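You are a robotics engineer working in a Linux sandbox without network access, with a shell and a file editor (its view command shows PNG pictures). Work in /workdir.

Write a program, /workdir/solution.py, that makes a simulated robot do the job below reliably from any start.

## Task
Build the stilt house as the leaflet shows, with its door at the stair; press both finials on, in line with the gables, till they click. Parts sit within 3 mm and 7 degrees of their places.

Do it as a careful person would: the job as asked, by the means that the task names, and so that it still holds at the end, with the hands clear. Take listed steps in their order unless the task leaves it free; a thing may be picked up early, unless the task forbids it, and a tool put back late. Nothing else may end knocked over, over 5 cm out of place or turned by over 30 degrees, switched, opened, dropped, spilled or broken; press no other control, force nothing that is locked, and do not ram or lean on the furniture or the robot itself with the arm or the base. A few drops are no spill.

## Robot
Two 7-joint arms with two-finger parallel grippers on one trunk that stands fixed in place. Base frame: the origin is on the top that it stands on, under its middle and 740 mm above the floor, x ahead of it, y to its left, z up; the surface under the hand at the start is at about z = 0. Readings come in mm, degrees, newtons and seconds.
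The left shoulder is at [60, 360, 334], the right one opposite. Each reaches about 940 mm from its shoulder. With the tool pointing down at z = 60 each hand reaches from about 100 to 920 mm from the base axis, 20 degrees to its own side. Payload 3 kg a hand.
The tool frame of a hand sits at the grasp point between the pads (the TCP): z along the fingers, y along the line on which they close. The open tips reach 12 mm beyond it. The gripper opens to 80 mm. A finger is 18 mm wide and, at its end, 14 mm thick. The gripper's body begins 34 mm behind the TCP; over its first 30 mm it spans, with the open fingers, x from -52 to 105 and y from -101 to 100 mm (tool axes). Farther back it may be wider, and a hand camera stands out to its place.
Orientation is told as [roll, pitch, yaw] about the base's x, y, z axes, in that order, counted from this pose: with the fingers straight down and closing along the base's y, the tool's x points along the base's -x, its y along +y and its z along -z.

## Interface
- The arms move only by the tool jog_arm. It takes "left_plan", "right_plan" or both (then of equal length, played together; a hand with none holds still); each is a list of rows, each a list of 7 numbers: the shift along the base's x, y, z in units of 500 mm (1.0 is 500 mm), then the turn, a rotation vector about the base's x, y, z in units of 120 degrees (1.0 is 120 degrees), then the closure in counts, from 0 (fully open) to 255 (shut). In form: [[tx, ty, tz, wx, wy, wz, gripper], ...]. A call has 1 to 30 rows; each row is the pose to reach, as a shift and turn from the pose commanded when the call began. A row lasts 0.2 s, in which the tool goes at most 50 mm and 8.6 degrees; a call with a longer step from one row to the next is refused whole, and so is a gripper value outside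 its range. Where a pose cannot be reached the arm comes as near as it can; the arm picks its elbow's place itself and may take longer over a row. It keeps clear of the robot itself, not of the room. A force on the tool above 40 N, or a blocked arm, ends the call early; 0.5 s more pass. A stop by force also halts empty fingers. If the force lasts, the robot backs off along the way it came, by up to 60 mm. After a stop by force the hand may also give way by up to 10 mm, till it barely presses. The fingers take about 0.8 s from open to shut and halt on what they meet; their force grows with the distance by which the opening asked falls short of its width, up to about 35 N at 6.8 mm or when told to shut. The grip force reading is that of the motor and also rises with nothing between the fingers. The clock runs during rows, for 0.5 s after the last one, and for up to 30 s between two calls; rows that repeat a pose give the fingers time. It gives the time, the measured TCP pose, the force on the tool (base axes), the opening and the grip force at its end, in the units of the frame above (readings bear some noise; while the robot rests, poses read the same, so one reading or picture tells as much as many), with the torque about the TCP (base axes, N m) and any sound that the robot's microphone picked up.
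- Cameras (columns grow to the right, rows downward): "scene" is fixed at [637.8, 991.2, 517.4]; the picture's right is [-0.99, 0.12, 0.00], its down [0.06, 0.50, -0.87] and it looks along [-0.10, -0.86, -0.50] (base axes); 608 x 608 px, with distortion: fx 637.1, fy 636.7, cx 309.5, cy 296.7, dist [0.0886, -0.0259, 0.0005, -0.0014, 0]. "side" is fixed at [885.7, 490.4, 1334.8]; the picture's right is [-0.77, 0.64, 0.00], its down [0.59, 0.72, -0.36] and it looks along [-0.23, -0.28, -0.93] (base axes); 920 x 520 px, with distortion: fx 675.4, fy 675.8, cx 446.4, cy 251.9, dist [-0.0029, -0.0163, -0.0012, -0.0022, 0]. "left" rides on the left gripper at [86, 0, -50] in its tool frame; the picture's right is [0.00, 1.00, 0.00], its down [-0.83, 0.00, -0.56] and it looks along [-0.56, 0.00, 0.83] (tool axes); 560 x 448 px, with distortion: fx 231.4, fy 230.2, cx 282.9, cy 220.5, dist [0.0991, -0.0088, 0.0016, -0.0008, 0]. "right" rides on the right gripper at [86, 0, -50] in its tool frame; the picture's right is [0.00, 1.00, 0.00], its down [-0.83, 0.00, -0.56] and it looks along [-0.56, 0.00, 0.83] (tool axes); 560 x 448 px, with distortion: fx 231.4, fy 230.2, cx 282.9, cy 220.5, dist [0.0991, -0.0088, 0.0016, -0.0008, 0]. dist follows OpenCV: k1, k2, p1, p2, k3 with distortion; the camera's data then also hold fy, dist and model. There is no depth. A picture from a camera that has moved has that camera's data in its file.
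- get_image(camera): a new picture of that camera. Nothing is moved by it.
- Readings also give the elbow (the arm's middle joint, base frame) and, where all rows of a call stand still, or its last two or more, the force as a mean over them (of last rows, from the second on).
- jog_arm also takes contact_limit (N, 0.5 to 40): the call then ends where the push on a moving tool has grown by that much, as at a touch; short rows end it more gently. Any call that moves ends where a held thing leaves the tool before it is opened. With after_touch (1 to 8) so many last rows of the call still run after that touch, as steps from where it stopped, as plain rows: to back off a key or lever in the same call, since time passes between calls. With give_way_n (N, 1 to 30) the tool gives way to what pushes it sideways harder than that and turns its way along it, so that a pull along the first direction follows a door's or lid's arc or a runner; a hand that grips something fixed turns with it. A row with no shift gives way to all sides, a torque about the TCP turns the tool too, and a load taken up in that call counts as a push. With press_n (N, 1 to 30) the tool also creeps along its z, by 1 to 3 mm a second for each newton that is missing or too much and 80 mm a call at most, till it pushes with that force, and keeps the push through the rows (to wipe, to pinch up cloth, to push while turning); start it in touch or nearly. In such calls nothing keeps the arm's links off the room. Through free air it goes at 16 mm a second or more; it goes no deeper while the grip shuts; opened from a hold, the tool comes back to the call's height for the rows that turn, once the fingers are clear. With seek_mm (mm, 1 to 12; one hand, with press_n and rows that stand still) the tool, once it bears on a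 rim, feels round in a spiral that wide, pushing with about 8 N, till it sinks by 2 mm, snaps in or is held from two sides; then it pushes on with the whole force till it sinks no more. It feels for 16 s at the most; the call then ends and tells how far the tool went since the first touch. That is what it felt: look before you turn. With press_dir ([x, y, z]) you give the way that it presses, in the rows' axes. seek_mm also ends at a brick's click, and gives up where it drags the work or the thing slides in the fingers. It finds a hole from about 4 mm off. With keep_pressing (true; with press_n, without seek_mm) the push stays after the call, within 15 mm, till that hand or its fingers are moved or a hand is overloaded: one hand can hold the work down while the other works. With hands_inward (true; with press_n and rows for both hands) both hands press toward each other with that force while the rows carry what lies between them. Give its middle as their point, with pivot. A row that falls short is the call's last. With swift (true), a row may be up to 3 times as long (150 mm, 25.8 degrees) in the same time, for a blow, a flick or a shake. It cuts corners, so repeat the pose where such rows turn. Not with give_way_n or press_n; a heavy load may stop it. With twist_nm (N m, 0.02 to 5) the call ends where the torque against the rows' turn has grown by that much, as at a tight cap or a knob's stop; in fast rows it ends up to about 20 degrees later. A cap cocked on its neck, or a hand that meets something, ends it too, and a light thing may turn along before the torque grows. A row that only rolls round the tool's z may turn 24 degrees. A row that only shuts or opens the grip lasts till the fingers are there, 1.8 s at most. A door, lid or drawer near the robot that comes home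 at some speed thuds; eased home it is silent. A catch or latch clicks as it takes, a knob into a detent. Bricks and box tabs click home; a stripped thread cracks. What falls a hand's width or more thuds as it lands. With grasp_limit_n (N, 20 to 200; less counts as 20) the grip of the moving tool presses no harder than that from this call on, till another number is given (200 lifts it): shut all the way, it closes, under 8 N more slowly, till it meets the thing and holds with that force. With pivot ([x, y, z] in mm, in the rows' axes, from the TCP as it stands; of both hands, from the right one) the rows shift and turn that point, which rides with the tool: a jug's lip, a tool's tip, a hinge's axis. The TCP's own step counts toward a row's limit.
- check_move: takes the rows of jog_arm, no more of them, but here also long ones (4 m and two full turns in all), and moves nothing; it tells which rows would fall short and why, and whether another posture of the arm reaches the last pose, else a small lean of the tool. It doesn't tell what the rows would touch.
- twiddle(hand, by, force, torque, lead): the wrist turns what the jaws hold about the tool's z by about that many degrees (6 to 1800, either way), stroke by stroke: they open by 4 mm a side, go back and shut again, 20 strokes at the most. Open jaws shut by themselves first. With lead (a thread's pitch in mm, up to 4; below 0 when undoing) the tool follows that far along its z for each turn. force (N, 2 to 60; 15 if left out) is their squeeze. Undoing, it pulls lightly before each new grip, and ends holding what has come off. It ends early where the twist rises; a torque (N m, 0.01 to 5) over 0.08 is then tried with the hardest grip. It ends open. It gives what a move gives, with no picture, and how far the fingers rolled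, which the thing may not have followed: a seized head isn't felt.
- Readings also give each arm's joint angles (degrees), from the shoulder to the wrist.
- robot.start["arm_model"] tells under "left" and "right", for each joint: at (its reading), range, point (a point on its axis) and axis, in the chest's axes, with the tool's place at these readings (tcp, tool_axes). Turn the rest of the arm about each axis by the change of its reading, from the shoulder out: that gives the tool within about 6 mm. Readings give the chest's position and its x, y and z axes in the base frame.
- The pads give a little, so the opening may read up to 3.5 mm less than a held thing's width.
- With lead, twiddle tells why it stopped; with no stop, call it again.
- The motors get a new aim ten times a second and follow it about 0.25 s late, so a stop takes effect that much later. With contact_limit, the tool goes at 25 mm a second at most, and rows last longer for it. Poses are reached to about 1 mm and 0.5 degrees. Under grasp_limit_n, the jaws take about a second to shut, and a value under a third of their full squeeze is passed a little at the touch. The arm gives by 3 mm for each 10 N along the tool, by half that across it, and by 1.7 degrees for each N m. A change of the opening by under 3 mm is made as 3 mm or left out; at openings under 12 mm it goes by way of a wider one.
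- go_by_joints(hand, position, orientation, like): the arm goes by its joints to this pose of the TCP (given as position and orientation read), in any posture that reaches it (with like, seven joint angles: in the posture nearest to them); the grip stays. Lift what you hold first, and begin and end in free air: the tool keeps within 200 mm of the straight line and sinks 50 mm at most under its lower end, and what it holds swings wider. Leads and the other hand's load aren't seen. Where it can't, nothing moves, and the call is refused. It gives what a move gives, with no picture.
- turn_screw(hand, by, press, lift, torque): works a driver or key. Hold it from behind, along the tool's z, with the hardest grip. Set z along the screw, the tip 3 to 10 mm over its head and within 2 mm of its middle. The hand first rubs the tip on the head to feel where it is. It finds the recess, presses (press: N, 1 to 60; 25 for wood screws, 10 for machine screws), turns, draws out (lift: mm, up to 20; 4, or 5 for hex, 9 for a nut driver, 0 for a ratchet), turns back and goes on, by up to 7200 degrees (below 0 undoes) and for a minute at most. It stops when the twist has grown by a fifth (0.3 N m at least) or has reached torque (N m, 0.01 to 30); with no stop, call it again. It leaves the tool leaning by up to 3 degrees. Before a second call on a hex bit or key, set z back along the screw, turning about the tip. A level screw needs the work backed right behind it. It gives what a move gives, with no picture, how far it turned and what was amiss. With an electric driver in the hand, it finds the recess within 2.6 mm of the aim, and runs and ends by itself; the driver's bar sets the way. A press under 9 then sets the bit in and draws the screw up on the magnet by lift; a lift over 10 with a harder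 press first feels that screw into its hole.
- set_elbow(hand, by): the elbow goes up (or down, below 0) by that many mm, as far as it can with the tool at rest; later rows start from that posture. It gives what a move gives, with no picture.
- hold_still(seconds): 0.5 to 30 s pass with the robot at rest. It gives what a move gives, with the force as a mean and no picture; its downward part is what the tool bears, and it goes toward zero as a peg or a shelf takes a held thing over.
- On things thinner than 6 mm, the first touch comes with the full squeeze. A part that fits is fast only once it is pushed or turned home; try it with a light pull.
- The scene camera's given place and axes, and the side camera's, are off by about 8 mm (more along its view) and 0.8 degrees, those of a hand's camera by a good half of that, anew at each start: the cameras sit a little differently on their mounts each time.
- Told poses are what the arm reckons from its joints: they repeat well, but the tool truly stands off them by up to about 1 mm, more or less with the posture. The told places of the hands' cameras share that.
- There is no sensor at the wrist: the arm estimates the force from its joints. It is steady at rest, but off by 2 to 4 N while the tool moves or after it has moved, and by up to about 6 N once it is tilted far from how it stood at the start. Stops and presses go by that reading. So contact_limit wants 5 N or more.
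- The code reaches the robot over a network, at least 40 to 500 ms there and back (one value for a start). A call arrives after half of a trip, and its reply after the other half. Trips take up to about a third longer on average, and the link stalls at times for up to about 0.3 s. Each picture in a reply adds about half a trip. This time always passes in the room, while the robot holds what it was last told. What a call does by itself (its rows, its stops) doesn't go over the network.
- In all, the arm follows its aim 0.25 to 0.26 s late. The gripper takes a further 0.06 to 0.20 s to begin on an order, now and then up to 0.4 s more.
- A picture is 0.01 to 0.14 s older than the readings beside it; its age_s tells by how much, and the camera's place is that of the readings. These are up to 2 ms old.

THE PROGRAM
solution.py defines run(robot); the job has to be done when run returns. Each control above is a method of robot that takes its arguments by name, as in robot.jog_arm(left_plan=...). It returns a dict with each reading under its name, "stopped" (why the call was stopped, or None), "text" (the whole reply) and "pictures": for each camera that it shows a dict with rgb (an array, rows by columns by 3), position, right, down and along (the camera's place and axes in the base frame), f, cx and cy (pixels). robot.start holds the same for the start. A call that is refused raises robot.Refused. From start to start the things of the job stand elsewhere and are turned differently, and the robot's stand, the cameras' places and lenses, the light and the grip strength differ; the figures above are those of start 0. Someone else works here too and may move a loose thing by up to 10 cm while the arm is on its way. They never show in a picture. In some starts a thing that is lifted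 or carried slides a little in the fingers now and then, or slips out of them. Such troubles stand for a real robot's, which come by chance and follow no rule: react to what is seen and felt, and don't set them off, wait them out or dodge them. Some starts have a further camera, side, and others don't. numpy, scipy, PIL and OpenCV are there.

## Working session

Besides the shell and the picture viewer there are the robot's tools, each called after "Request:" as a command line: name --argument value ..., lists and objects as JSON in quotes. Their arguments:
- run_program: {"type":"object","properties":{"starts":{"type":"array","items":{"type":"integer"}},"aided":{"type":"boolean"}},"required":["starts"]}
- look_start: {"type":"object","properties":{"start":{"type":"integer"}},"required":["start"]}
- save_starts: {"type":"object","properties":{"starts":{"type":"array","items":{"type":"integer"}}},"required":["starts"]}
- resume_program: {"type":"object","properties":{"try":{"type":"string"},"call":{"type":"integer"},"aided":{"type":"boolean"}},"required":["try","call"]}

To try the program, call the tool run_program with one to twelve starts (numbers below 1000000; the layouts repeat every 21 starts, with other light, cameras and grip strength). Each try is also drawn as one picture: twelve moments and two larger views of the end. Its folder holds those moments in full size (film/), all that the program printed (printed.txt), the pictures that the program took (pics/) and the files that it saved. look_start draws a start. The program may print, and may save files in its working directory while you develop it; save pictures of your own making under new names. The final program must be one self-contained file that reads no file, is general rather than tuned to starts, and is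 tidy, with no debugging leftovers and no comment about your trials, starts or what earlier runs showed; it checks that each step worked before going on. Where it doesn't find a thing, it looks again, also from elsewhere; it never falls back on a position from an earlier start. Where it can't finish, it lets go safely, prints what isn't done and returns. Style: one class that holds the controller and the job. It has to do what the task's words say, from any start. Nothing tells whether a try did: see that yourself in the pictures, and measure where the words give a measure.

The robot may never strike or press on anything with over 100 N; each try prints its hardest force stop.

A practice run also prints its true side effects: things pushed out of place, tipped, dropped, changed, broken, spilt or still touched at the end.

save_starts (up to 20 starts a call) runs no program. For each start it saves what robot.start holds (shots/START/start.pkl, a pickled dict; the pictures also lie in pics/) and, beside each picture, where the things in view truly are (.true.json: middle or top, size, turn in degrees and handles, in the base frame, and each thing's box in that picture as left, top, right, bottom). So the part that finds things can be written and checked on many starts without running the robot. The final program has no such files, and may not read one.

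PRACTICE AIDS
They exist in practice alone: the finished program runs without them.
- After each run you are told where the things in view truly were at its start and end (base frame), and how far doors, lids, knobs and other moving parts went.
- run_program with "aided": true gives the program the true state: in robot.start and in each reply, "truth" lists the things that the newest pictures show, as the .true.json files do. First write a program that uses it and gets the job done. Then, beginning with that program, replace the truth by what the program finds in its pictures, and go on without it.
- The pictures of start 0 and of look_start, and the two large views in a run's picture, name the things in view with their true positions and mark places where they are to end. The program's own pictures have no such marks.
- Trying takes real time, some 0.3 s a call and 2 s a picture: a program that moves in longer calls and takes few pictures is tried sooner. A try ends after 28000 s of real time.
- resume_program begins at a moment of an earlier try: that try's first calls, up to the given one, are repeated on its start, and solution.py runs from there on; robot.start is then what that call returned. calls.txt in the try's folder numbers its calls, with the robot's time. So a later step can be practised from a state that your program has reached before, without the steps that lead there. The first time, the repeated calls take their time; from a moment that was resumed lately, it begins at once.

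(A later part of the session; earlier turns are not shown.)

View /workdir/v/a.png

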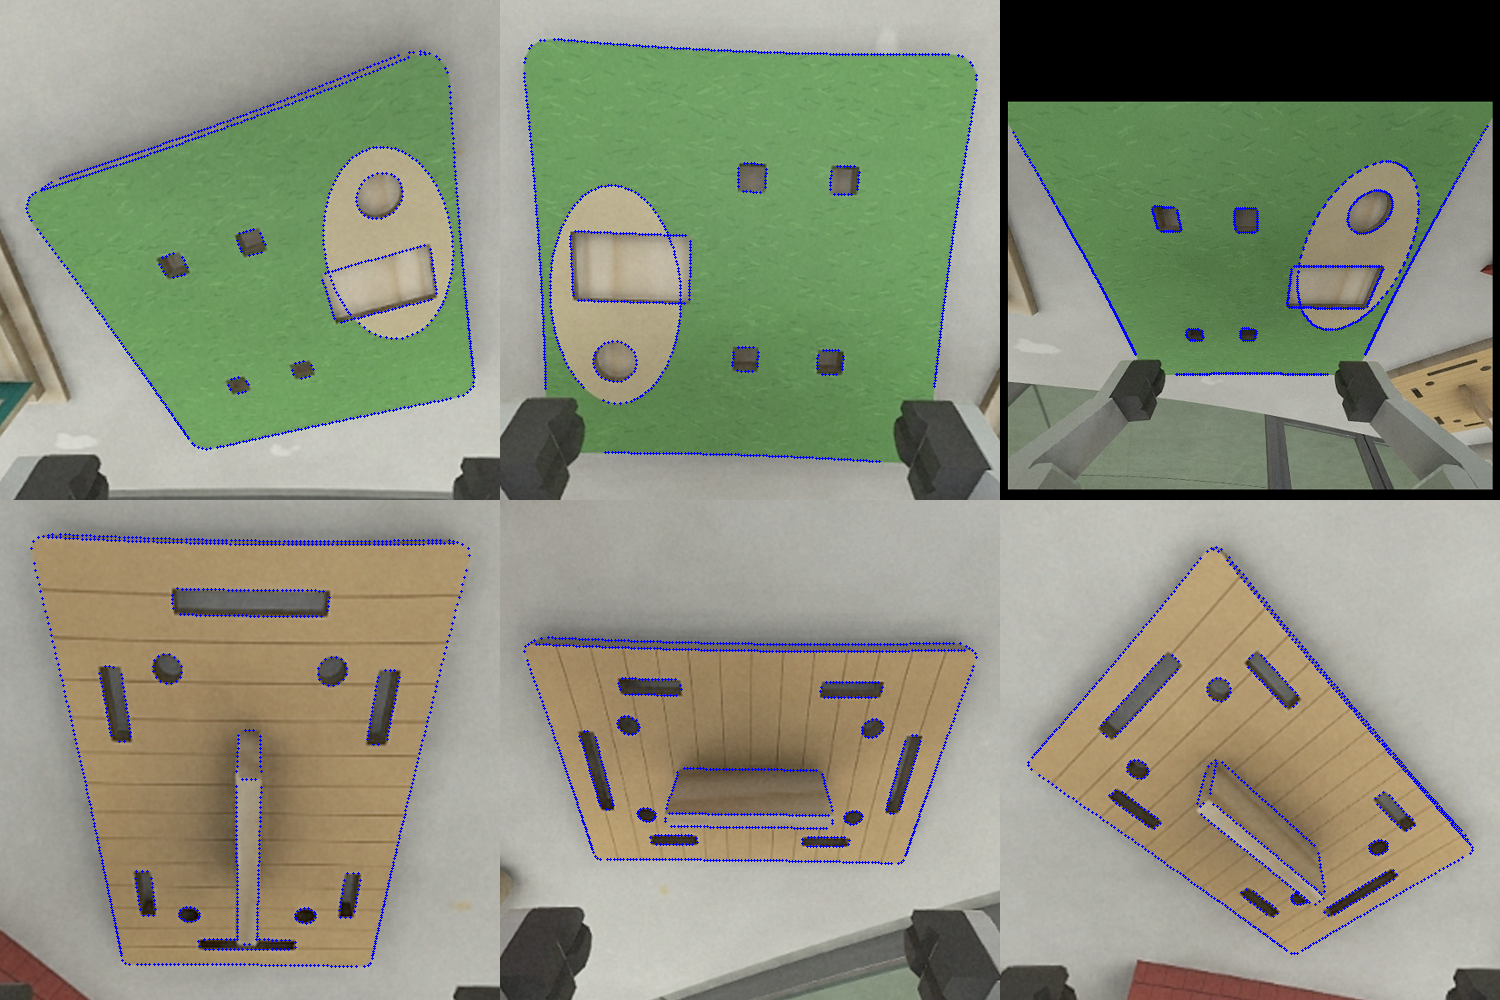

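```bash
cd /workdir/dev; python3 - <<'E'
from meas import *
S=snaps('../runs/005_start0')
def crop(i,x,y,r): 
    s=400/(2*r); M=np.array([[s,0,200-s*x],[0,s,200-s*y]]); im=cv2.warpAffine(S[i]['rgb'],M,(400,400),flags=cv2.INTER_CUBIC); return (255*(im/255)**0.7).astype(np.uint8)
mosaic([crop(36,345,112,50),crop(37,400,138,50),crop(34,298,212,35),crop(35,520,205,40),crop(29,312,240,48),crop(24,362,365,40),crop(23,295,210,80),crop(24,300,243,75),crop(36,400,260,130),crop(37,290,250,120),crop(33,330,205,50),crop(43,150,255,55)],'../v/a.png',4)
mosaic([S[i]['rgb'] for i in (30,31,32,38,41,42,44,45,48,49,50,52)],'../v/b.png',4,0.7,(30,31,32,38,41,42,44,45,48,49,50,52))
E
```

```text
(no output)
```

View /workdir/v/a.png

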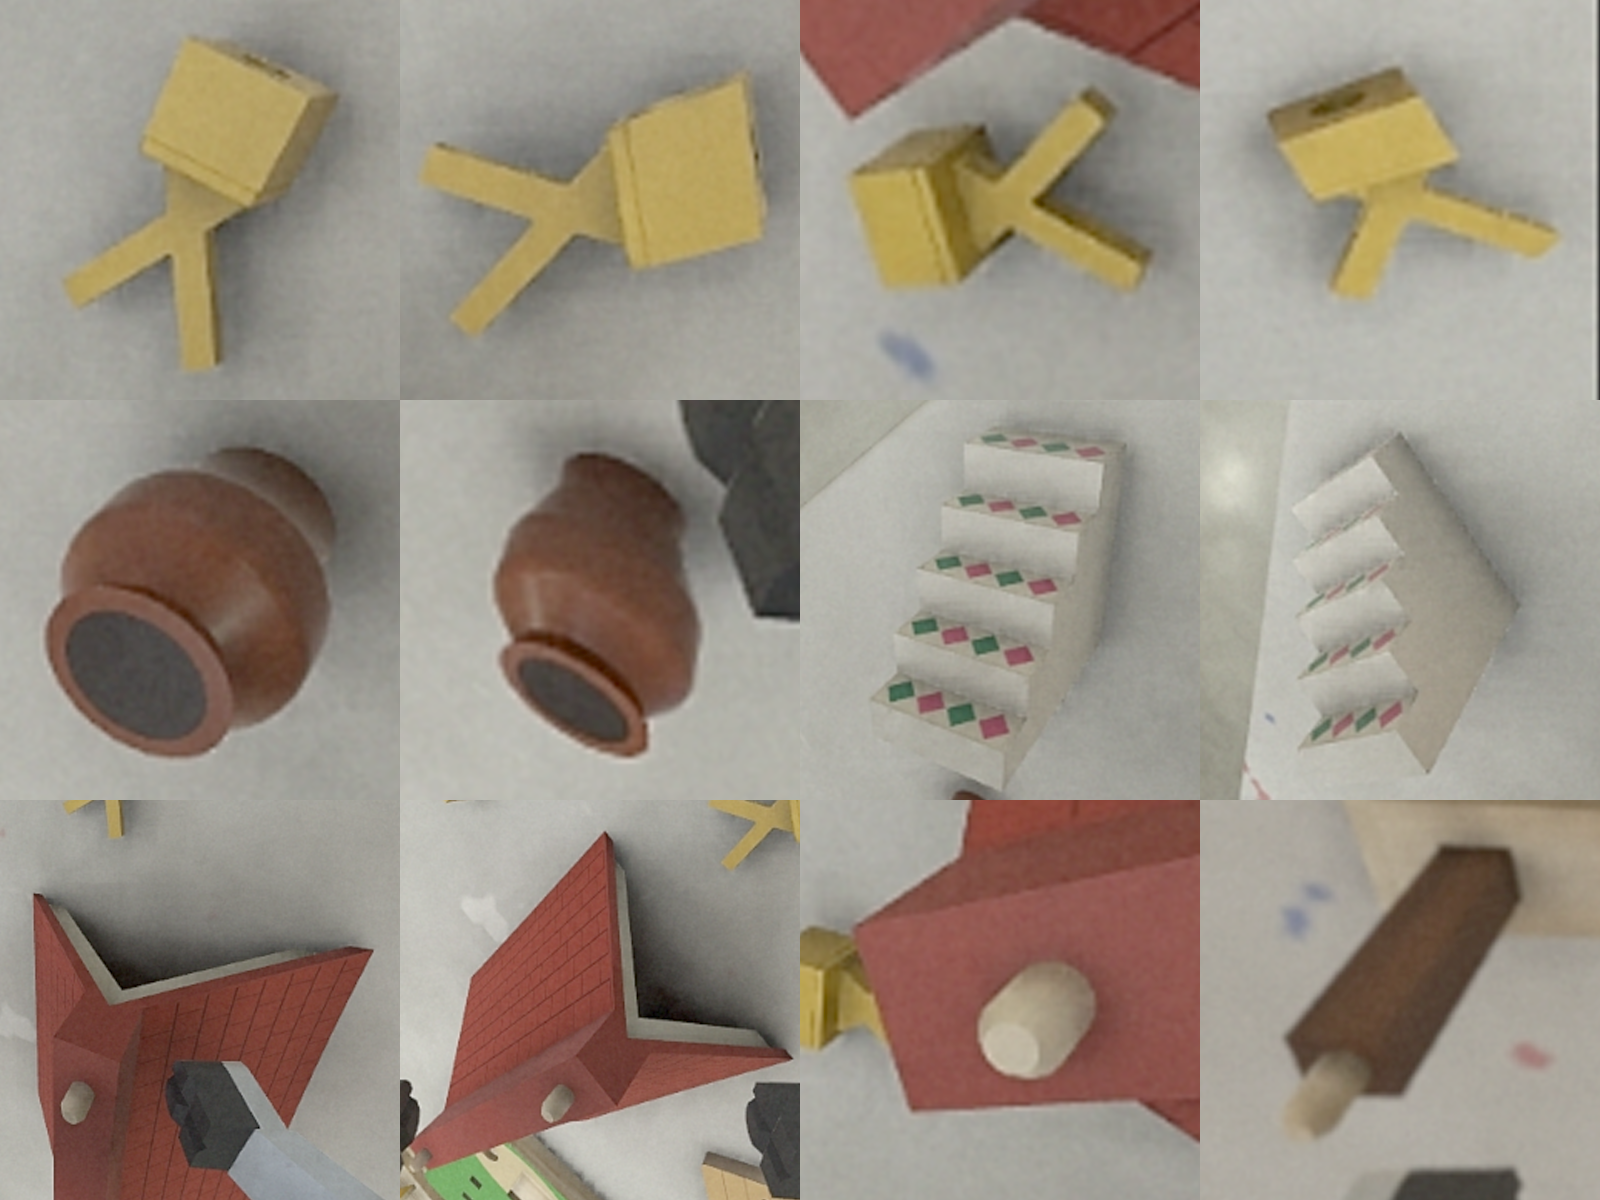

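View /workdir/v/b.png

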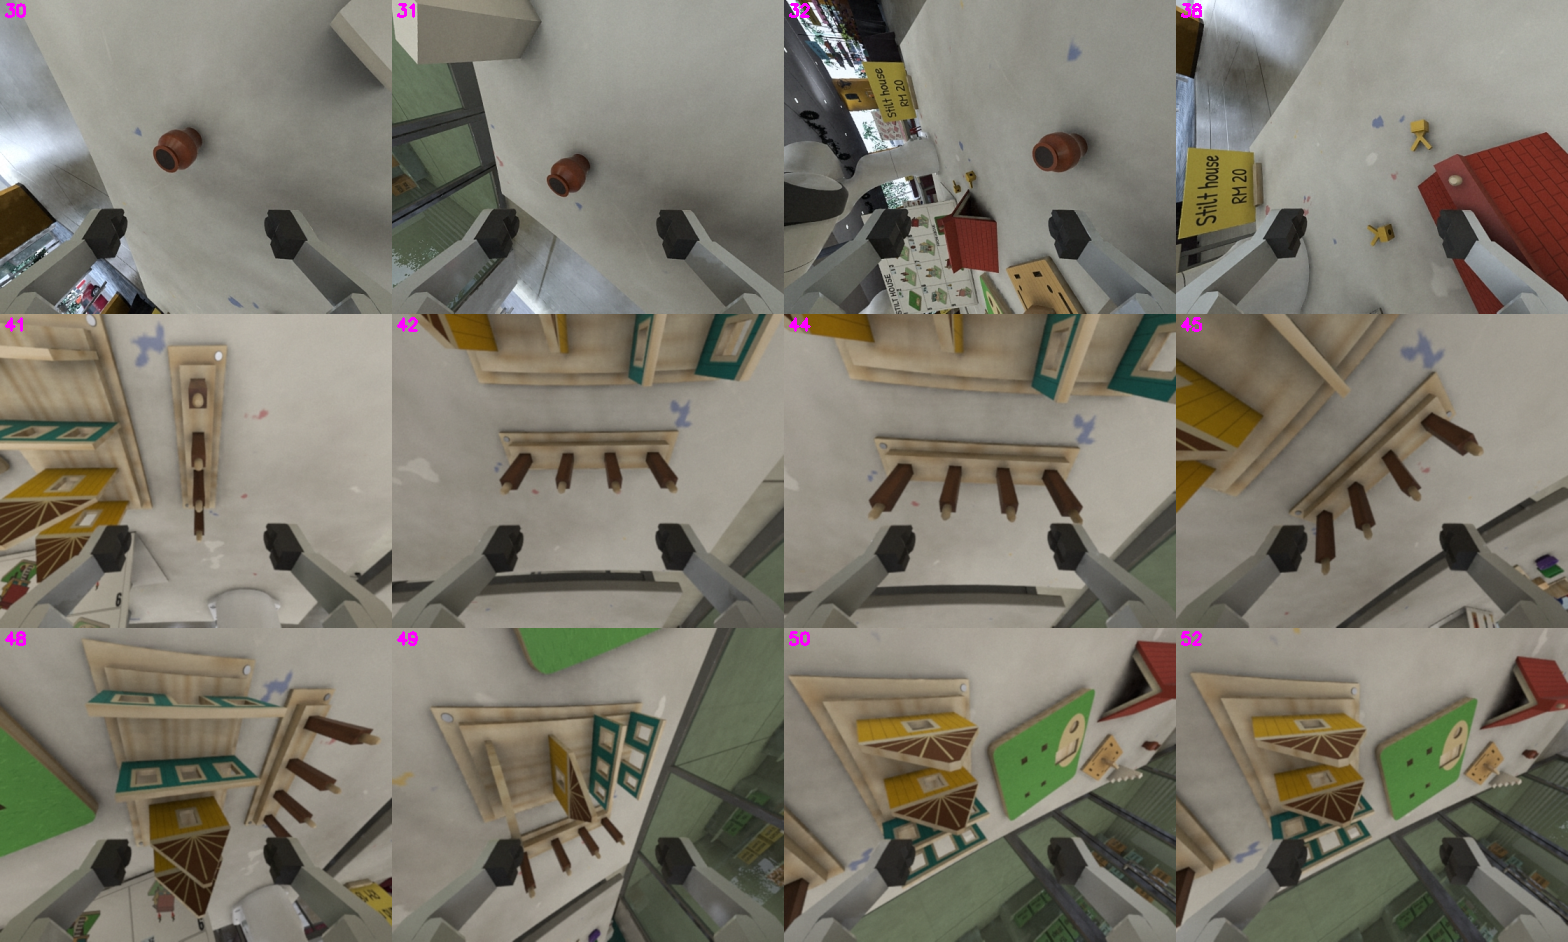

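```bash
cd /workdir/dev; cat >> meas.py <<'E'
def roof(P):
    m=P.m; top=lambda y:(P.ey-y)*m+P.ez
    so=[prism(np.array([[s*P.ey,P.ez],[s*P.ey,0],[s*P.bw,top(P.bw)-P.ez],[s*P.bw,top(P.bw)]]),-P.l,P.l,0) for s in(-1,1)]
    so.append(prism(np.array([[-P.bw,top(P.bw)-P.ez],[P.bw,top(P.bw)-P.ez],[P.bw,P.bh],[-P.bw,P.bh]]),-P.bl,P.bl,0))
    so+=[lathe([(P.pr,P.bh),(P.pr,P.p1),(P.pt,P.p2)],s*P.px) for s in(-1,1)]
    so+=[prism(np.array([[s*P.ry,top(P.ry)-P.ez],[s*P.ry,top(P.ry)-P.ez-P.rh],[0,top(0)-P.ez-P.rh],[0,top(0)-P.ez]]),e*P.r0,e*P.r1,0) for s in(-1,1) for e in(-1,1)]
    return so,[]
PR=dict(m=1.1,ey=59,ez=6,bw=8,l=71,bl=71,bh=80,pr=3.5,p1=86,pt=2,p2=90,px=59.5,ry=45,rh=8,r0=63,r1=67)
def finial(P):
    so=[prism(rect(0,0,P.a,P.b),0,P.h)]
    for s in(-1,1):
        d=np.array([s*np.sin(np.radians(P.ang)),np.cos(np.radians(P.ang))]); n=np.array([d[1],-d[0]]); c=np.array([0,P.cz])
        so.append(prism(np.array([c+d*l+n*w for l in(-P.l0,P.l1) for w in(-P.w/2,P.w/2)]),-P.t/2,P.t/2,0))
    return so,[(lift(ring(0,0,P.hr,n=16),0,2),-UP)]
PN=dict(a=16,b=16,h=14,ang=35,cz=18,l0=8,l1=18,w=4,t=4,hr=3.7)
def stair(P):
    return [prism(np.array([[-P.l/2+i*P.l/5,0 if i==0 else P.h0+(i-1)*P.dh],[P.l/2,0 if i==0 else P.h0+(i-1)*P.dh],[P.l/2,P.h0+i*P.dh],[-P.l/2+i*P.l/5,P.h0+i*P.dh]]),-P.w/2,P.w/2,0) for i in range(5)],[]
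PS=dict(l=54,w=32,h0=13,dh=11)
def jar(P):
    return [lathe([(P.r0,0),(P.r0,P.z0)]),lathe([(P.r0,P.z0),(P.r1,P.z1),(P.r2,P.z2),(P.r3,P.z3)]),lathe([(P.r3,P.z3),(P.r4,P.z4)])],[(lift(ring(0,0,P.ri,n=20),P.z4,2),UP)]
PJ=dict(r0=10,z0=5,r1=14.5,z1=15,r2=14,z2=22,r3=9,z3=29,r4=10.5,z4=33,ri=8)
E
python3 - <<'E'
from meas import *
S=snaps('../runs/005_start0'); eye=pickle.load(open('eye005L.pkl','rb'))
R=Model(roof,PR,pose((447,314,0),(0,0,90)))
V=[S[i] for i in(17,18,19,20,21,22)]
fit([R],V,eye,[(R,k) for k in PR],[(R,(0,1,5))],False,Rs=(8,6,5,4,3,3,2,2),verbose=False)
V+=[S[i] for i in(33,34,35,36,37)]
fit([R],V,eye,[(R,k) for k in PR],[(R,(0,1,5))],False,Rs=(8,6,5,4,3,3,2,2))
ims=[draw([R],S[i],eye) for i in(17,36,37)]
for yaw,i in((0,36),(90,36),(180,36)):
    N=Model(finial,PN,pose((426,436,8),(0,0,-115+yaw))@pose(r=(0,90,0))@pose((0,0,-17)))
    ims.append(draw([N],S[i],eye))
mosaic(ims,'../v/a.png')
E
```

```text
median resid 0.108 8028
m=1.19(0.00), ey=59.15(0.03), ez=-0.05(0.05), bw=7.98(0.01), l=71.32(0.04), bl=71.11(0.05), bh=82.33(0.06), pr=2.91(0.03), p1=89.07(0.15), pt=1.85(0.03), p2=90.66(0.08), px=57.01(0.05), ry=46.88(0.06), rh=0.01(0.05), r0=60.69(0.05), r1=71.34(0.04)
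T [446.94 313.86   0.  ] [ 0.    0.   89.37]
eye [1.09 0.93 5.46] [-0.342  0.039 -0.342] dv rms [0.23 0.33 0.51 0.04 0.02 0.04]
```

View /workdir/v/a.png

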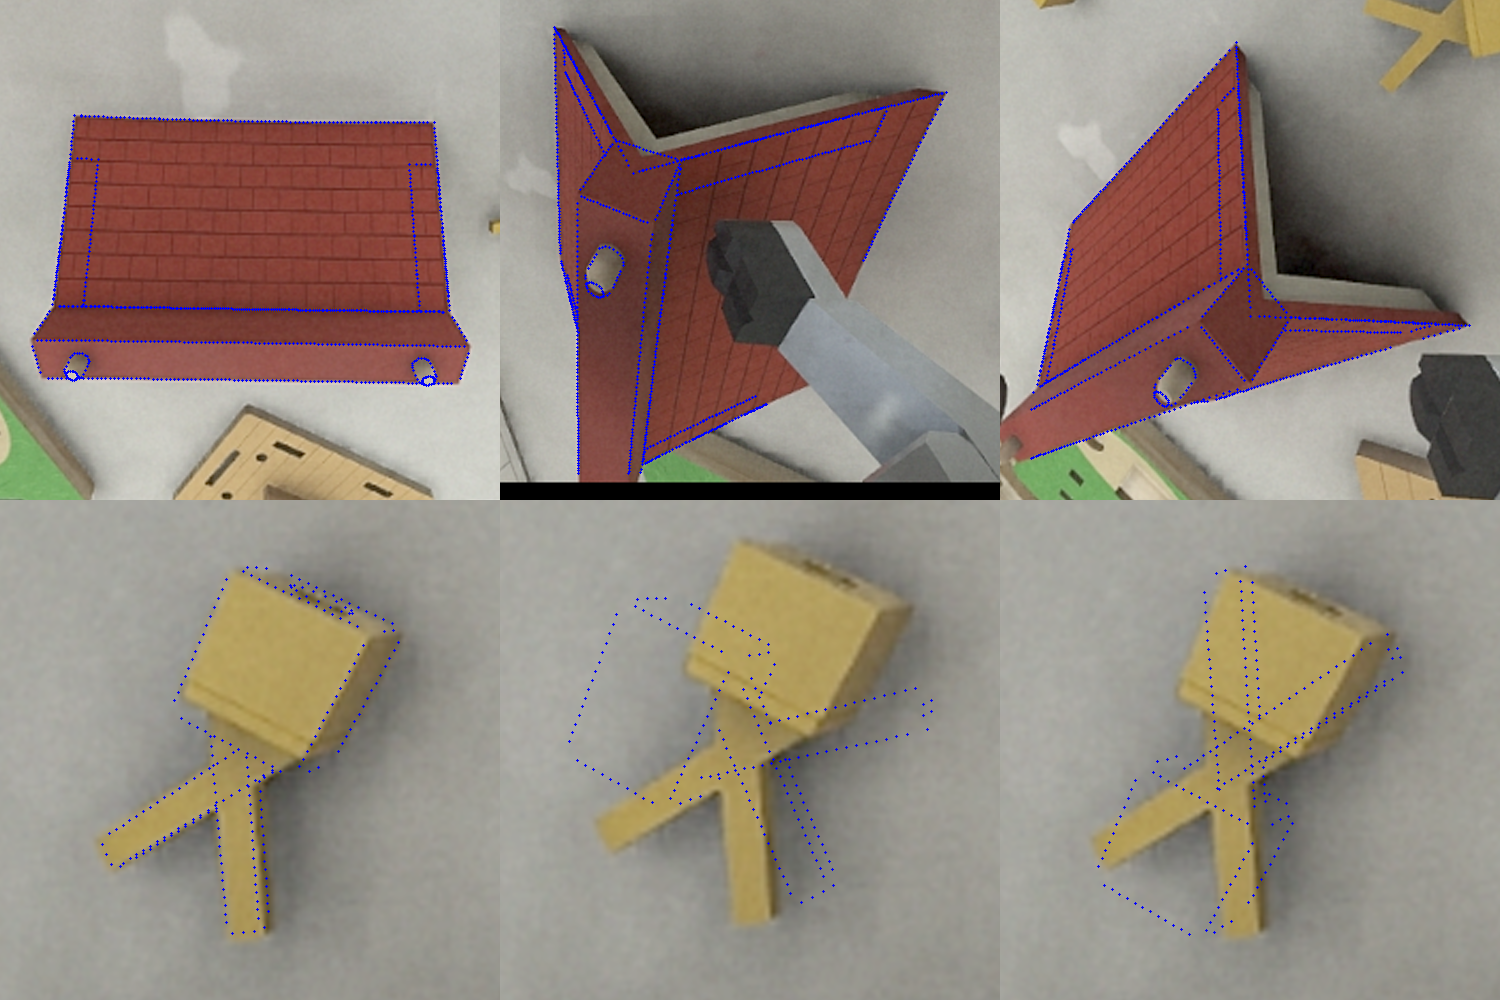

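```bash
cd /workdir/dev; cat >> meas.py <<'E'
def roof(P):
    m=P.m; top=lambda y:(P.ey-y)*m; un=lambda y:(P.ey-P.ew-y)*m
    so=[prism(np.array([[s*P.ey,0],[s*(P.ey-P.ew),0],[0,un(0)],[0,top(0)]]),-P.l,P.l,0) for s in(-1,1)]
    so.append(prism(np.array([[-P.bw,top(P.bw)],[P.bw,top(P.bw)],[P.bw,P.bh],[-P.bw,P.bh]]),-P.l,P.l,0))
    so+=[lathe([(P.pr,P.bh),(P.pr,P.p1),(P.pt,P.p2)],s*P.px) for s in(-1,1)]
    so+=[prism(np.array([[s*P.ry,un(P.ry)],[s*P.ry2,un(P.ry2)-P.rh],[0,un(0)-P.rh],[0,un(0)]]),e*(P.r1-3),e*P.r1,0) for s in(-1,1) for e in(-1,1)]
    return so,[]
PR=dict(m=1.19,ey=59.15,ew=5.2,bw=8,l=71,bh=82.3,pr=2.9,p1=88,pt=1.8,p2=90.4,px=57,ry=45,ry2=42,rh=8,r1=67)
def stilt(P):
    return [prism(rect(0,0,P.a,P.a),14,P.h),lathe([(P.pr,P.h),(P.pr,P.p1),(P.pt,P.p2)])],[]
PT=dict(a=12,h=60,pr=3.5,p1=67,pt=2,p2=71)
E
python3 - <<'E'
from meas import *
S=snaps('../runs/005_start0'); eye=pickle.load(open('eye005L.pkl','rb'))
R=Model(roof,PR,pose((447,314,0),(0,0,89.4)))
V=[S[i] for i in(17,18,19,20,21,22,33,34,35,36,37)]
fit([R],V,eye,[(R,k) for k in ('ew','ry','ry2','rh','r1')],[(R,(0,1,5))],False,Rs=(6,5,4,3,3,2,2),verbose=False)
fit([R],V,eye,[(R,k) for k in PR],[(R,(0,1,5))],False,Rs=(3,3,2,2,1.5,1.5))
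ims=[draw([R],S[i],eye,400) for i in(36,37)]
N=Model(finial,PN,pose((426,436,8),(0,0,-115))@pose(r=(0,90,0))@pose((0,0,-17)))
V=[S[i] for i in(17,18,19,20,21,34,35,36,37,38)]
fit([N,R],V,eye,[(N,k) for k in PN if k!='l0'],[(N,(0,1,2,3,4,5))],False,Rs=(4,3,3,2,2,1.5,1.5))
ims+=[draw([N],S[i],eye,400) for i in(34,36,37)]
T=Model(stair,PS,pose((703,481,0),(0,0,53)))
V=[S[i] for i in(23,24,26,27,28,21,31)]
fit([T],V,eye,[(T,k) for k in PS],[(T,(0,1,5))],False,Rs=(4,3,3,2,2,1.5,1.5))
ims+=[draw([T],S[i],eye,400) for i in(23,24,31)]
J=Model(jar,PJ,pose((622,570,0)))
V=[S[i] for i in(23,24,29,30,31,32,34)]
fit([J],V,eye,[(J,k) for k in PJ],[(J,(0,1))],False,Rs=(4,3,3,2,2,1.5,1.5))
ims+=[draw([J],S[i],eye,400) for i in(24,29,32,34)]
mosaic(ims,'../v/a.png',4)
E
```

```text
median resid 0.084 5959
m=1.19(0.00), ey=59.12(0.03), ew=5.14(0.05), bw=8.02(0.01), l=70.94(0.04), bh=81.91(0.06), pr=2.99(0.02), p1=87.93(0.13), pt=1.83(0.02), p2=89.94(0.06), px=57.00(0.04), ry=43.61(1.46), ry2=41.75(1.46), rh=0.81(0.70), r1=70.42(0.46)
T [446.95 314.31   0.  ] [ 0.    0.   89.38]
eye [1.09 0.93 5.46] [-0.342  0.039 -0.342] dv rms [0.14 0.18 0.1  0.04 0.03 0.03]
median resid 0.094 6441
a=14.11(0.24), b=16.02(0.07), h=12.88(0.10), ang=35.52(0.16), cz=17.38(0.07), l1=18.82(0.07), w=4.50(0.04), t=0.10(0.13), hr=4.19(1.67)
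T [433.24 450.94   8.84] [   7.52   87.5  -107.64]
eye [1.09 0.93 5.46] [-0.342  0.039 -0.342] dv rms [0.19 0.27 0.08 0.04 0.02 0.04]
median resid 0.122 1955
l=54.12(0.08), w=32.13(0.05), h0=15.07(0.08), dh=10.53(0.02)
T [703.48 481.     0.  ] [ 0.    0.   53.23]
eye [1.09 0.93 5.46] [-0.342  0.039 -0.342] dv rms [0.13 0.16 0.11 0.03 0.01 0.02]
median resid 0.14 1064
r0=9.62(0.08), z0=5.19(0.19), r1=14.46(0.07), z1=16.03(0.29), r2=14.36(0.06), z2=23.50(0.16), r3=9.12(0.09), z3=29.88(0.13), r4=10.57(0.03), z4=32.87(0.10), ri=8.00(0.04)
T [622.57 570.55   0.  ] [0. 0. 0.]
eye [1.09 0.93 5.46] [-0.342  0.039 -0.342] dv rms [0.22 0.18 0.08 0.01 0.02 0.01]
```

View /workdir/v/a.png

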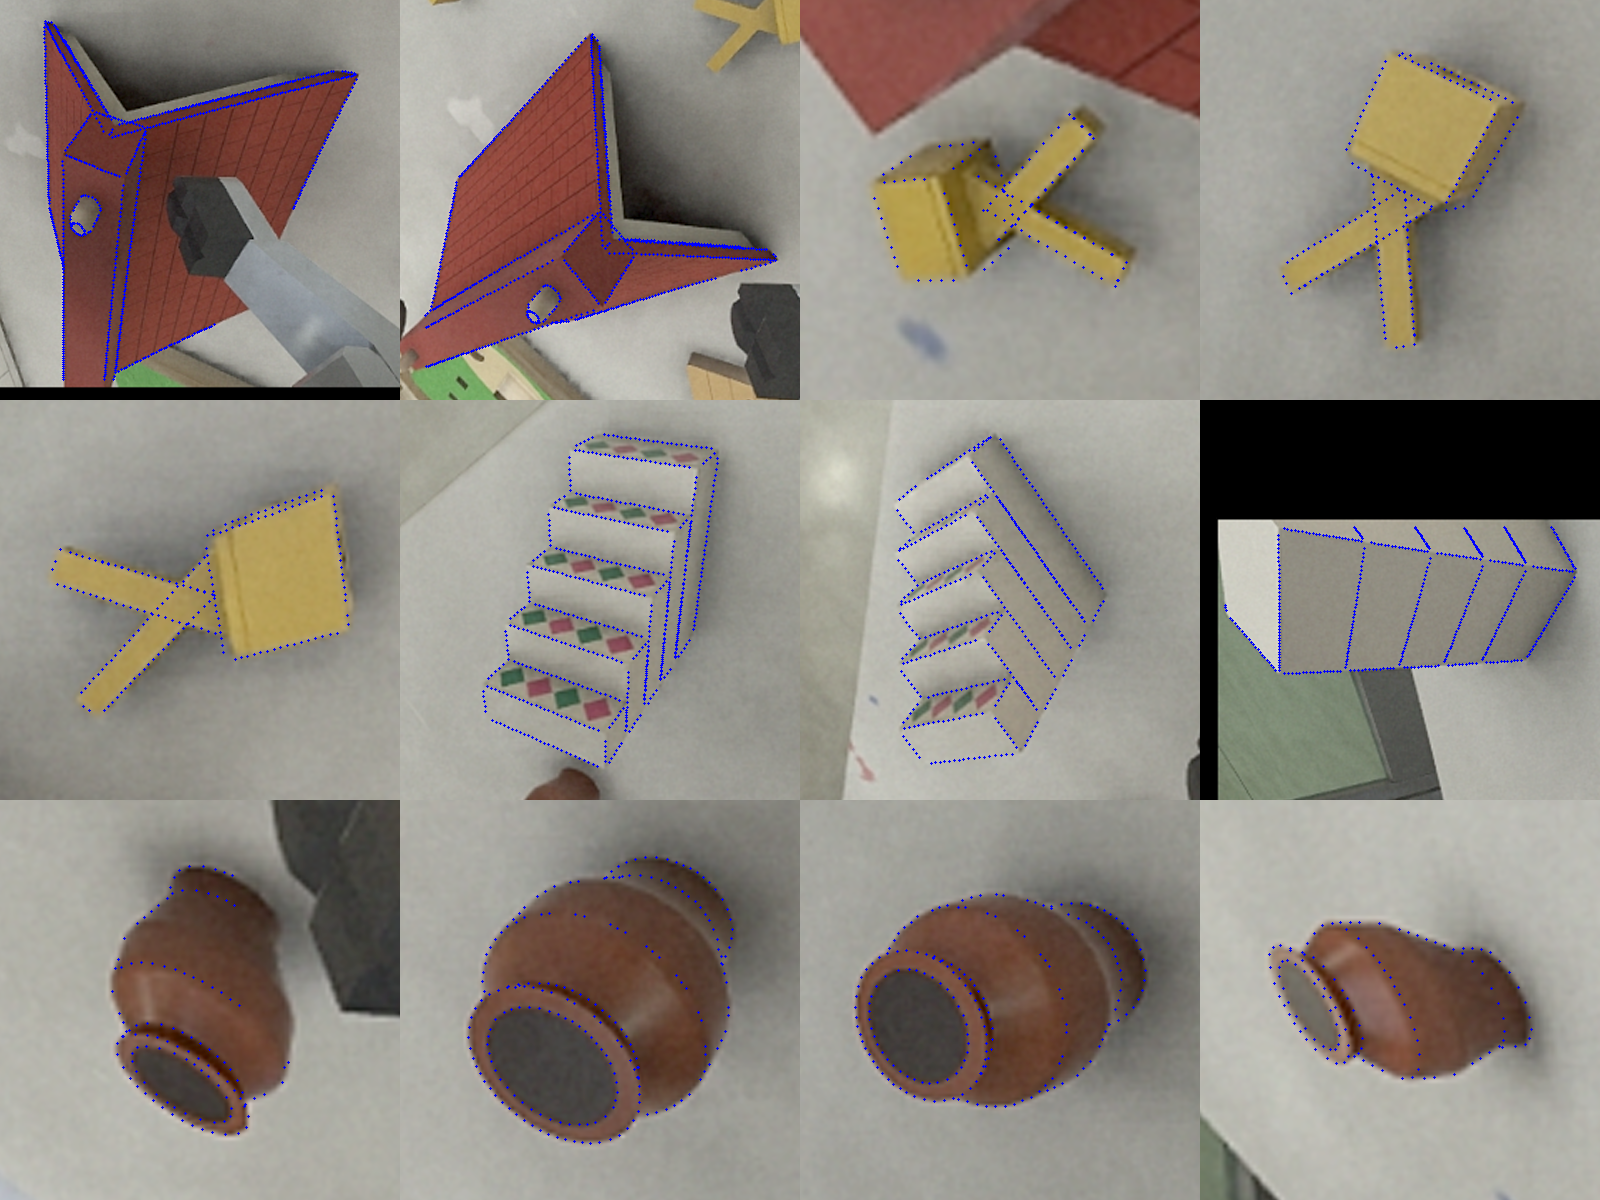

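```bash
cd /workdir
cat > dev/base.py <<'E'
import numpy as np, cv2, pickle, time
from scipy.spatial.transform import Rotation as Rot
R0=np.diag([-1.,1.,-1.])
def tool(roll=0,pitch=0,yaw=0):
    return Rot.from_euler('xyz',[roll,pitch,yaw],degrees=True).as_matrix()@R0
def Rz(a): return Rot.from_euler('z',a,degrees=True).as_matrix()
def Ry(a): return Rot.from_euler('y',a,degrees=True).as_matrix()
def Rx(a): return Rot.from_euler('x',a,degrees=True).as_matrix()
class B:
    def __init__(s,robot):
        s.r=robot; s.last=robot.start; s.n=0
        s.p={h:np.array(s.last[h+'_position'],float) for h in('left','right')}
        s.R={h:tool(*s.last[h+'_orientation']) for h in('left','right')}
        s.g={'left':0,'right':0}
    def rows(s,h,p,R,g,step=45,extra=0):
        d=p-s.p[h]; w=Rot.from_matrix(R@s.R[h].T).as_rotvec(degrees=True)
        n=int(max(1,np.ceil(np.linalg.norm(d)/step),np.ceil(np.linalg.norm(w)/8)))
        rows=[[*(d*(i/n)/500),*(w*(i/n)/120),g] for i in range(1,n+1)]
        return [[float(x) for x in r] for r in rows+rows[-1:]*extra]
    def go(s,h,p=None,R=None,g=None,step=45,extra=0,say=False,**kw):
        p=s.p[h] if p is None else np.array(p,float); R=s.R[h] if R is None else R
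        g=s.g[h] if g is None else g
        s.last=s.r.jog_arm(**{h+'_plan':s.rows(h,p,R,g,step,extra)},**kw)
        s.p[h]=p; s.R[h]=R; s.g[h]=g
        err=np.array(s.last[h+'_position'])-p; Rm=tool(*s.last[h+'_orientation'])
        if say: print(h,p.round(2),'err',err.round(2),Rot.from_matrix(Rm@R.T).as_rotvec(degrees=True).round(2),'F',s.last[h+'_wrist_force'],'w',s.last[h+'_gripper_width'],s.last[h+'_grip_force'],s.last[h+'_joint angles'],s.last['clock'])
        if s.last['stopped'] or np.linalg.norm(err)>2:
            print('STOP',s.last['stopped'],err,[l for l in s.last['text'].split('\n') if not l.startswith(('left_','right_','chest'))])
            s.p[h]=p+err; s.R[h]=Rm
        return s.last
    def snap(s,cam,tag=''):
        r=s.r.get_image(camera=cam); r['read']={k:v for k,v in s.last.items() if k!='pictures'}
        s.n+=1
        pickle.dump(r,open(f'snap_{s.n:03d}_{tag}.pkl','wb'))
        return r
    def aim(s,h,target,dist,yaw,pitch=0):
        R=Rz(yaw)@Ry(pitch)@R0
        c=np.array(target,float)-dist*(R@np.array([-.56,0,.83]))
        return c-R@np.array([86,0,-50.]),R
E
cat dev/base.py > solution.py; cat >> solution.py <<'E'
def run(robot):
    b=B(robot); t0=time.time()
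    for p,R in [([500,300,100],tool()),([222,344,10],tool()),([500,300,100],tool(0,0,150)),([1000,300,100],tool()),([600,-240,280],tool())]:
        r=robot.check_move(left_plan=b.rows('left',np.array(p,float),R,0)); print({k:v for k,v in r.items() if k not in('truth','text')})
    b.go('right',[560,-450,330])
    for dist,yaw,pitch in [(200,0,0),(200,-80,10),(200,-160,20),(200,-80,-10)]:
        b.go('left',*b.aim('left',[557,97,18],dist,yaw,pitch),say=True); b.snap('left','cal')
    b.go('left',[500,480,200],tool(0,0,-60),say=True)
    for g in(0,64,128,192,230,255,0):
        b.go('left',g=g,say=True); b.snap('left','fing')
    for d in([.3,0,0],[.3,0,0],[-.3,0,0],[0,.2,0],[0,-.2,0],[0,0,-10],[0,0,10],[1,1,0]):
        b.go('left',b.p['left']+d,say=True)
    r=robot.hold_still(seconds=1); print(r['left_position'])
    b.go('right',[560,-100,300],tool(0,0,60))
    for dist,yaw,pitch in [(200,0,0),(200,80,10),(200,160,20),(200,80,-10)]:
        b.go('right',*b.aim('right',[557,97,18],dist,yaw,pitch),say=True); b.snap('right','cal')
    def show(yaws):
        for y in yaws:
            b.go('right',[560,-20,300],tool(0,0,y),say=True); b.snap('left','show')
        b.snap('right','own')
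    b.go('right',[592,-245,200],tool(),g=130)
    b.go('left',[560,350,300],tool(0,0,-90))
    b.go('left',*b.aim('left',[560,-20,255],190,-90,-50),say=True)
    for name,p,yaw,yaws in[('stilt',[592,-245,57],0,(0,45)),('door',[613,-110,57],90,(90,30,0)),('gable',[448,-110,92],90,(90,30,0)),('window',[558,-152,58],90,(0,))]:
        p=np.array(p,float)
        b.go('right',[*p[:2],190],tool(0,0,yaw),g=170,say=True); b.go('right',p+[0,0,45],say=True); b.snap('right','pre')
        b.go('right',p,contact_limit=8,say=True); b.go('right',g=255,say=True); b.snap('right','held')
        b.go('right',p+[0,0,20],step=5,say=True); b.go('right',[*p[:2],220]); show(yaws)
        b.go('right',[*p[:2],200],tool(0,0,yaw)); b.go('right',p+[0,0,20],say=True); b.go('right',p,contact_limit=8,say=True); b.go('right',g=170,say=True); b.go('right',[*p[:2],190])
    print(time.time()-t0)
E
```

```text
(no output)
```

Request:
run_program --starts '[0]' --aided true

```text
start 0: the program ran to its end; ended at 192 s after 124 calls; force stops 0; side effects: none; picture: runs/006_start0/film.png
truly, at the start (base frame, mm): garden board middle [557.0, 97.0, 9.0], turned -162.0 degrees; stilt middle [592.0, -245.0, 42.0], turned 90.0 degrees; stilt middle [544.0, -245.0, 42.0], turned 90.0 degrees; stilt middle [496.0, -245.0, 42.0], turned 90.0 degrees; stilt middle [448.0, -245.0, 42.0], turned 90.0 degrees; house floor middle [618.0, 347.0, 18.0], turned 59.0 degrees; window wall middle [558.0, -110.0, 37.0], turned 90.0 degrees; door wall middle [613.0, -110.0, 37.0], turned 90.0 degrees; gable middle [503.0, -110.0, 58.0], turned 90.0 degrees; gable middle [448.0, -110.0, 58.0], turned 90.0 degrees; tiled stair middle [703.0, 481.0, 29.0], turned 53.0 degrees; model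 jar middle [622.0, 570.0, 17.0], turned -62.0 degrees; house roof middle [447.0, 314.0, 45.0], turned 90.0 degrees; crossed finial middle [426.0, 436.0, 8.0], turned -115.0 degrees; crossed finial middle [316.0, 353.0, 8.0], turned 172.0 degrees; leaflet middle [224.0, 53.0, 133.0], turned 102.0 degrees
truly, at the end (base frame, mm): garden board middle [557.0, 97.0, 9.0], turned -162.0 degrees; stilt middle [592.0, -245.0, 42.0], turned 90.0 degrees; stilt middle [544.0, -245.0, 42.0], turned 90.0 degrees; stilt middle [496.0, -245.0, 42.0], turned 90.0 degrees; stilt middle [448.0, -245.0, 42.0], turned 90.0 degrees; house floor middle [618.0, 347.0, 18.0], turned 59.0 degrees; window wall middle [557.0, -110.0, 37.0], turned 90.0 degrees; door wall middle [613.0, -110.0, 37.0], turned 90.0 degrees; gable middle [503.0, -110.0, 58.0], turned 90.0 degrees; gable middle [462.0, -106.0, 62.0], turned 92.0 degrees; tiled stair middle [703.0, 481.0, 29.0], turned 53.0 degrees; model jar middle [622.0, 570.0, 17.0], turned -62.0 degrees; house roof middle [447.0, 314.0, 45.0], turned 90.0 degrees; crossed finial middle [426.0, 436.0, 8.0], turned -115.0 degrees; crossed finial middle [316.0, 353.0, 8.0], turned 172.0 degrees; leaflet middle [224.0, 53.0, 133.0], turned 102.0 degrees
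 by as much as was asked; the commanded pose now lies on the row's line, as far along as the tool got [-1.   0.8  7.6] ['clock: 161.7', "right joints allow a turn about the tool's z of: [170.0, -200.0]", "stopped in row 1 (right hand): the force on the tool changed by as much as was asked; the commanded pose now lies on the row's line, as far along as the tool got"]
right [ 447.  -109.2   99.6] err [ 1.1  0.  -0.3] [ 0.01  0.1  -0.01] F [-0.1, 2.0, -0.1] w 27.0 0.0 [4.5, 13.9, 26.6, 142.9, -18.8, 27.5, -37.6] 163.1
right [ 558. -152.  190.] err [ 1.2 -1.1  0. ] [-0.4  0.1 -0. ] F [0.6, 1.3, -0.4] w 27.0 0.0 [-3.2, 11.3, 25.9, 128.2, -7.8, 42.1, -61.9] 166.6
right [ 558. -152.  103.] err [ 0.  -0.1 -0.6] [-0.1 -0.1 -0.1] F [1.1, 0.3, -1.1] w 27.0 0.0 [-0.3, 22.3, 21.8, 129.0, -16.2, 31.1, -55.9] 168.0
right [ 558. -152.   58.] err [ 0.7 -0.5  0.1] [-0.1 -0.1 -0.1] F [-0.9, 1.3, -1.0] w 27.0 0.0 [2.2, 28.5, 18.5, 127.8, -20.2, 26.4, -53.1] 171.4
right [ 558. -152.   58.] err [ 0.1 -0.3  0. ] [-0.1  0.   0. ] F [-3.1, 0.8, -1.3] w 5.2 34.9 [2.1, 28.5, 18.6, 127.8, -20.1, 26.5, -53.2] 173.0
right [ 558. -152.   78.] err [ 1.5 -0.9  0.1] [-0.1 -0.1 -0.1] F [-0.5, 1.7, -2.1] w 5.2 34.9 [1.0, 25.8, 20.0, 128.3, -18.5, 28.4, -54.4] 175.4
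right [560. -20. 300.] err [ 1.2 -1.7 -1.3] [ 0.2 -0.1  0.2] F [-2.1, -5.6, -2.9] w 5.2 35.0 [11.4, 12.3, 24.1, 108.9, -5.6, 59.8, 37.6] 180.6
STOP None [ 1.2 -1.7 -1.3] ['clock: 180.6', "right joints allow a turn about the tool's z of: [80.0, -270.0]"]
STOP None [-0.7  1.7  1. ] ['clock: 185.3', "right joints allow a turn about the tool's z of: [180.0, -180.0]"]
right [ 558. -152.   78.] err [0.4 0.2 0.8] [ 0.1 -0.  -0.1] F [0.8, 1.3, -1.1] w 5.2 34.7 [1.3, 25.5, 19.9, 128.6, -18.6, 28.2, -53.6] 186.9
right [ 558. -152.   58.] err [ 1.1 -0.1  8.1] [ 0.   0.1 -0.1] F [-0.5, 0.6, -0.8] w 5.2 34.6 [2.0, 27.4, 18.9, 128.1, -19.8, 27.0, -52.9] 188.8
STOP stopped in row 1 (right hand): the force on the tool changed by as much as was asked; the commanded pose now lies on the row's line, as far along as the tool got [ 1.1 -0.1  8.1] ['clock: 188.8', "right joints allow a turn about the tool's z of: [230.0, -180.0]", "stopped in row 1 (right hand): the force on the tool changed by as much as was asked; the commanded pose now lies on the row's line, as far along as the tool got"]
right [ 559.1 -152.1   66.1] err [-0.1  0.  -0.1] [0. 0. 0.] F [-0.3, 0.8, -1.2] w 27.0 0.0 [2.0, 27.4, 18.9, 128.1, -19.8, 27.0, -52.9] 190.1
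205.89451551437378
```

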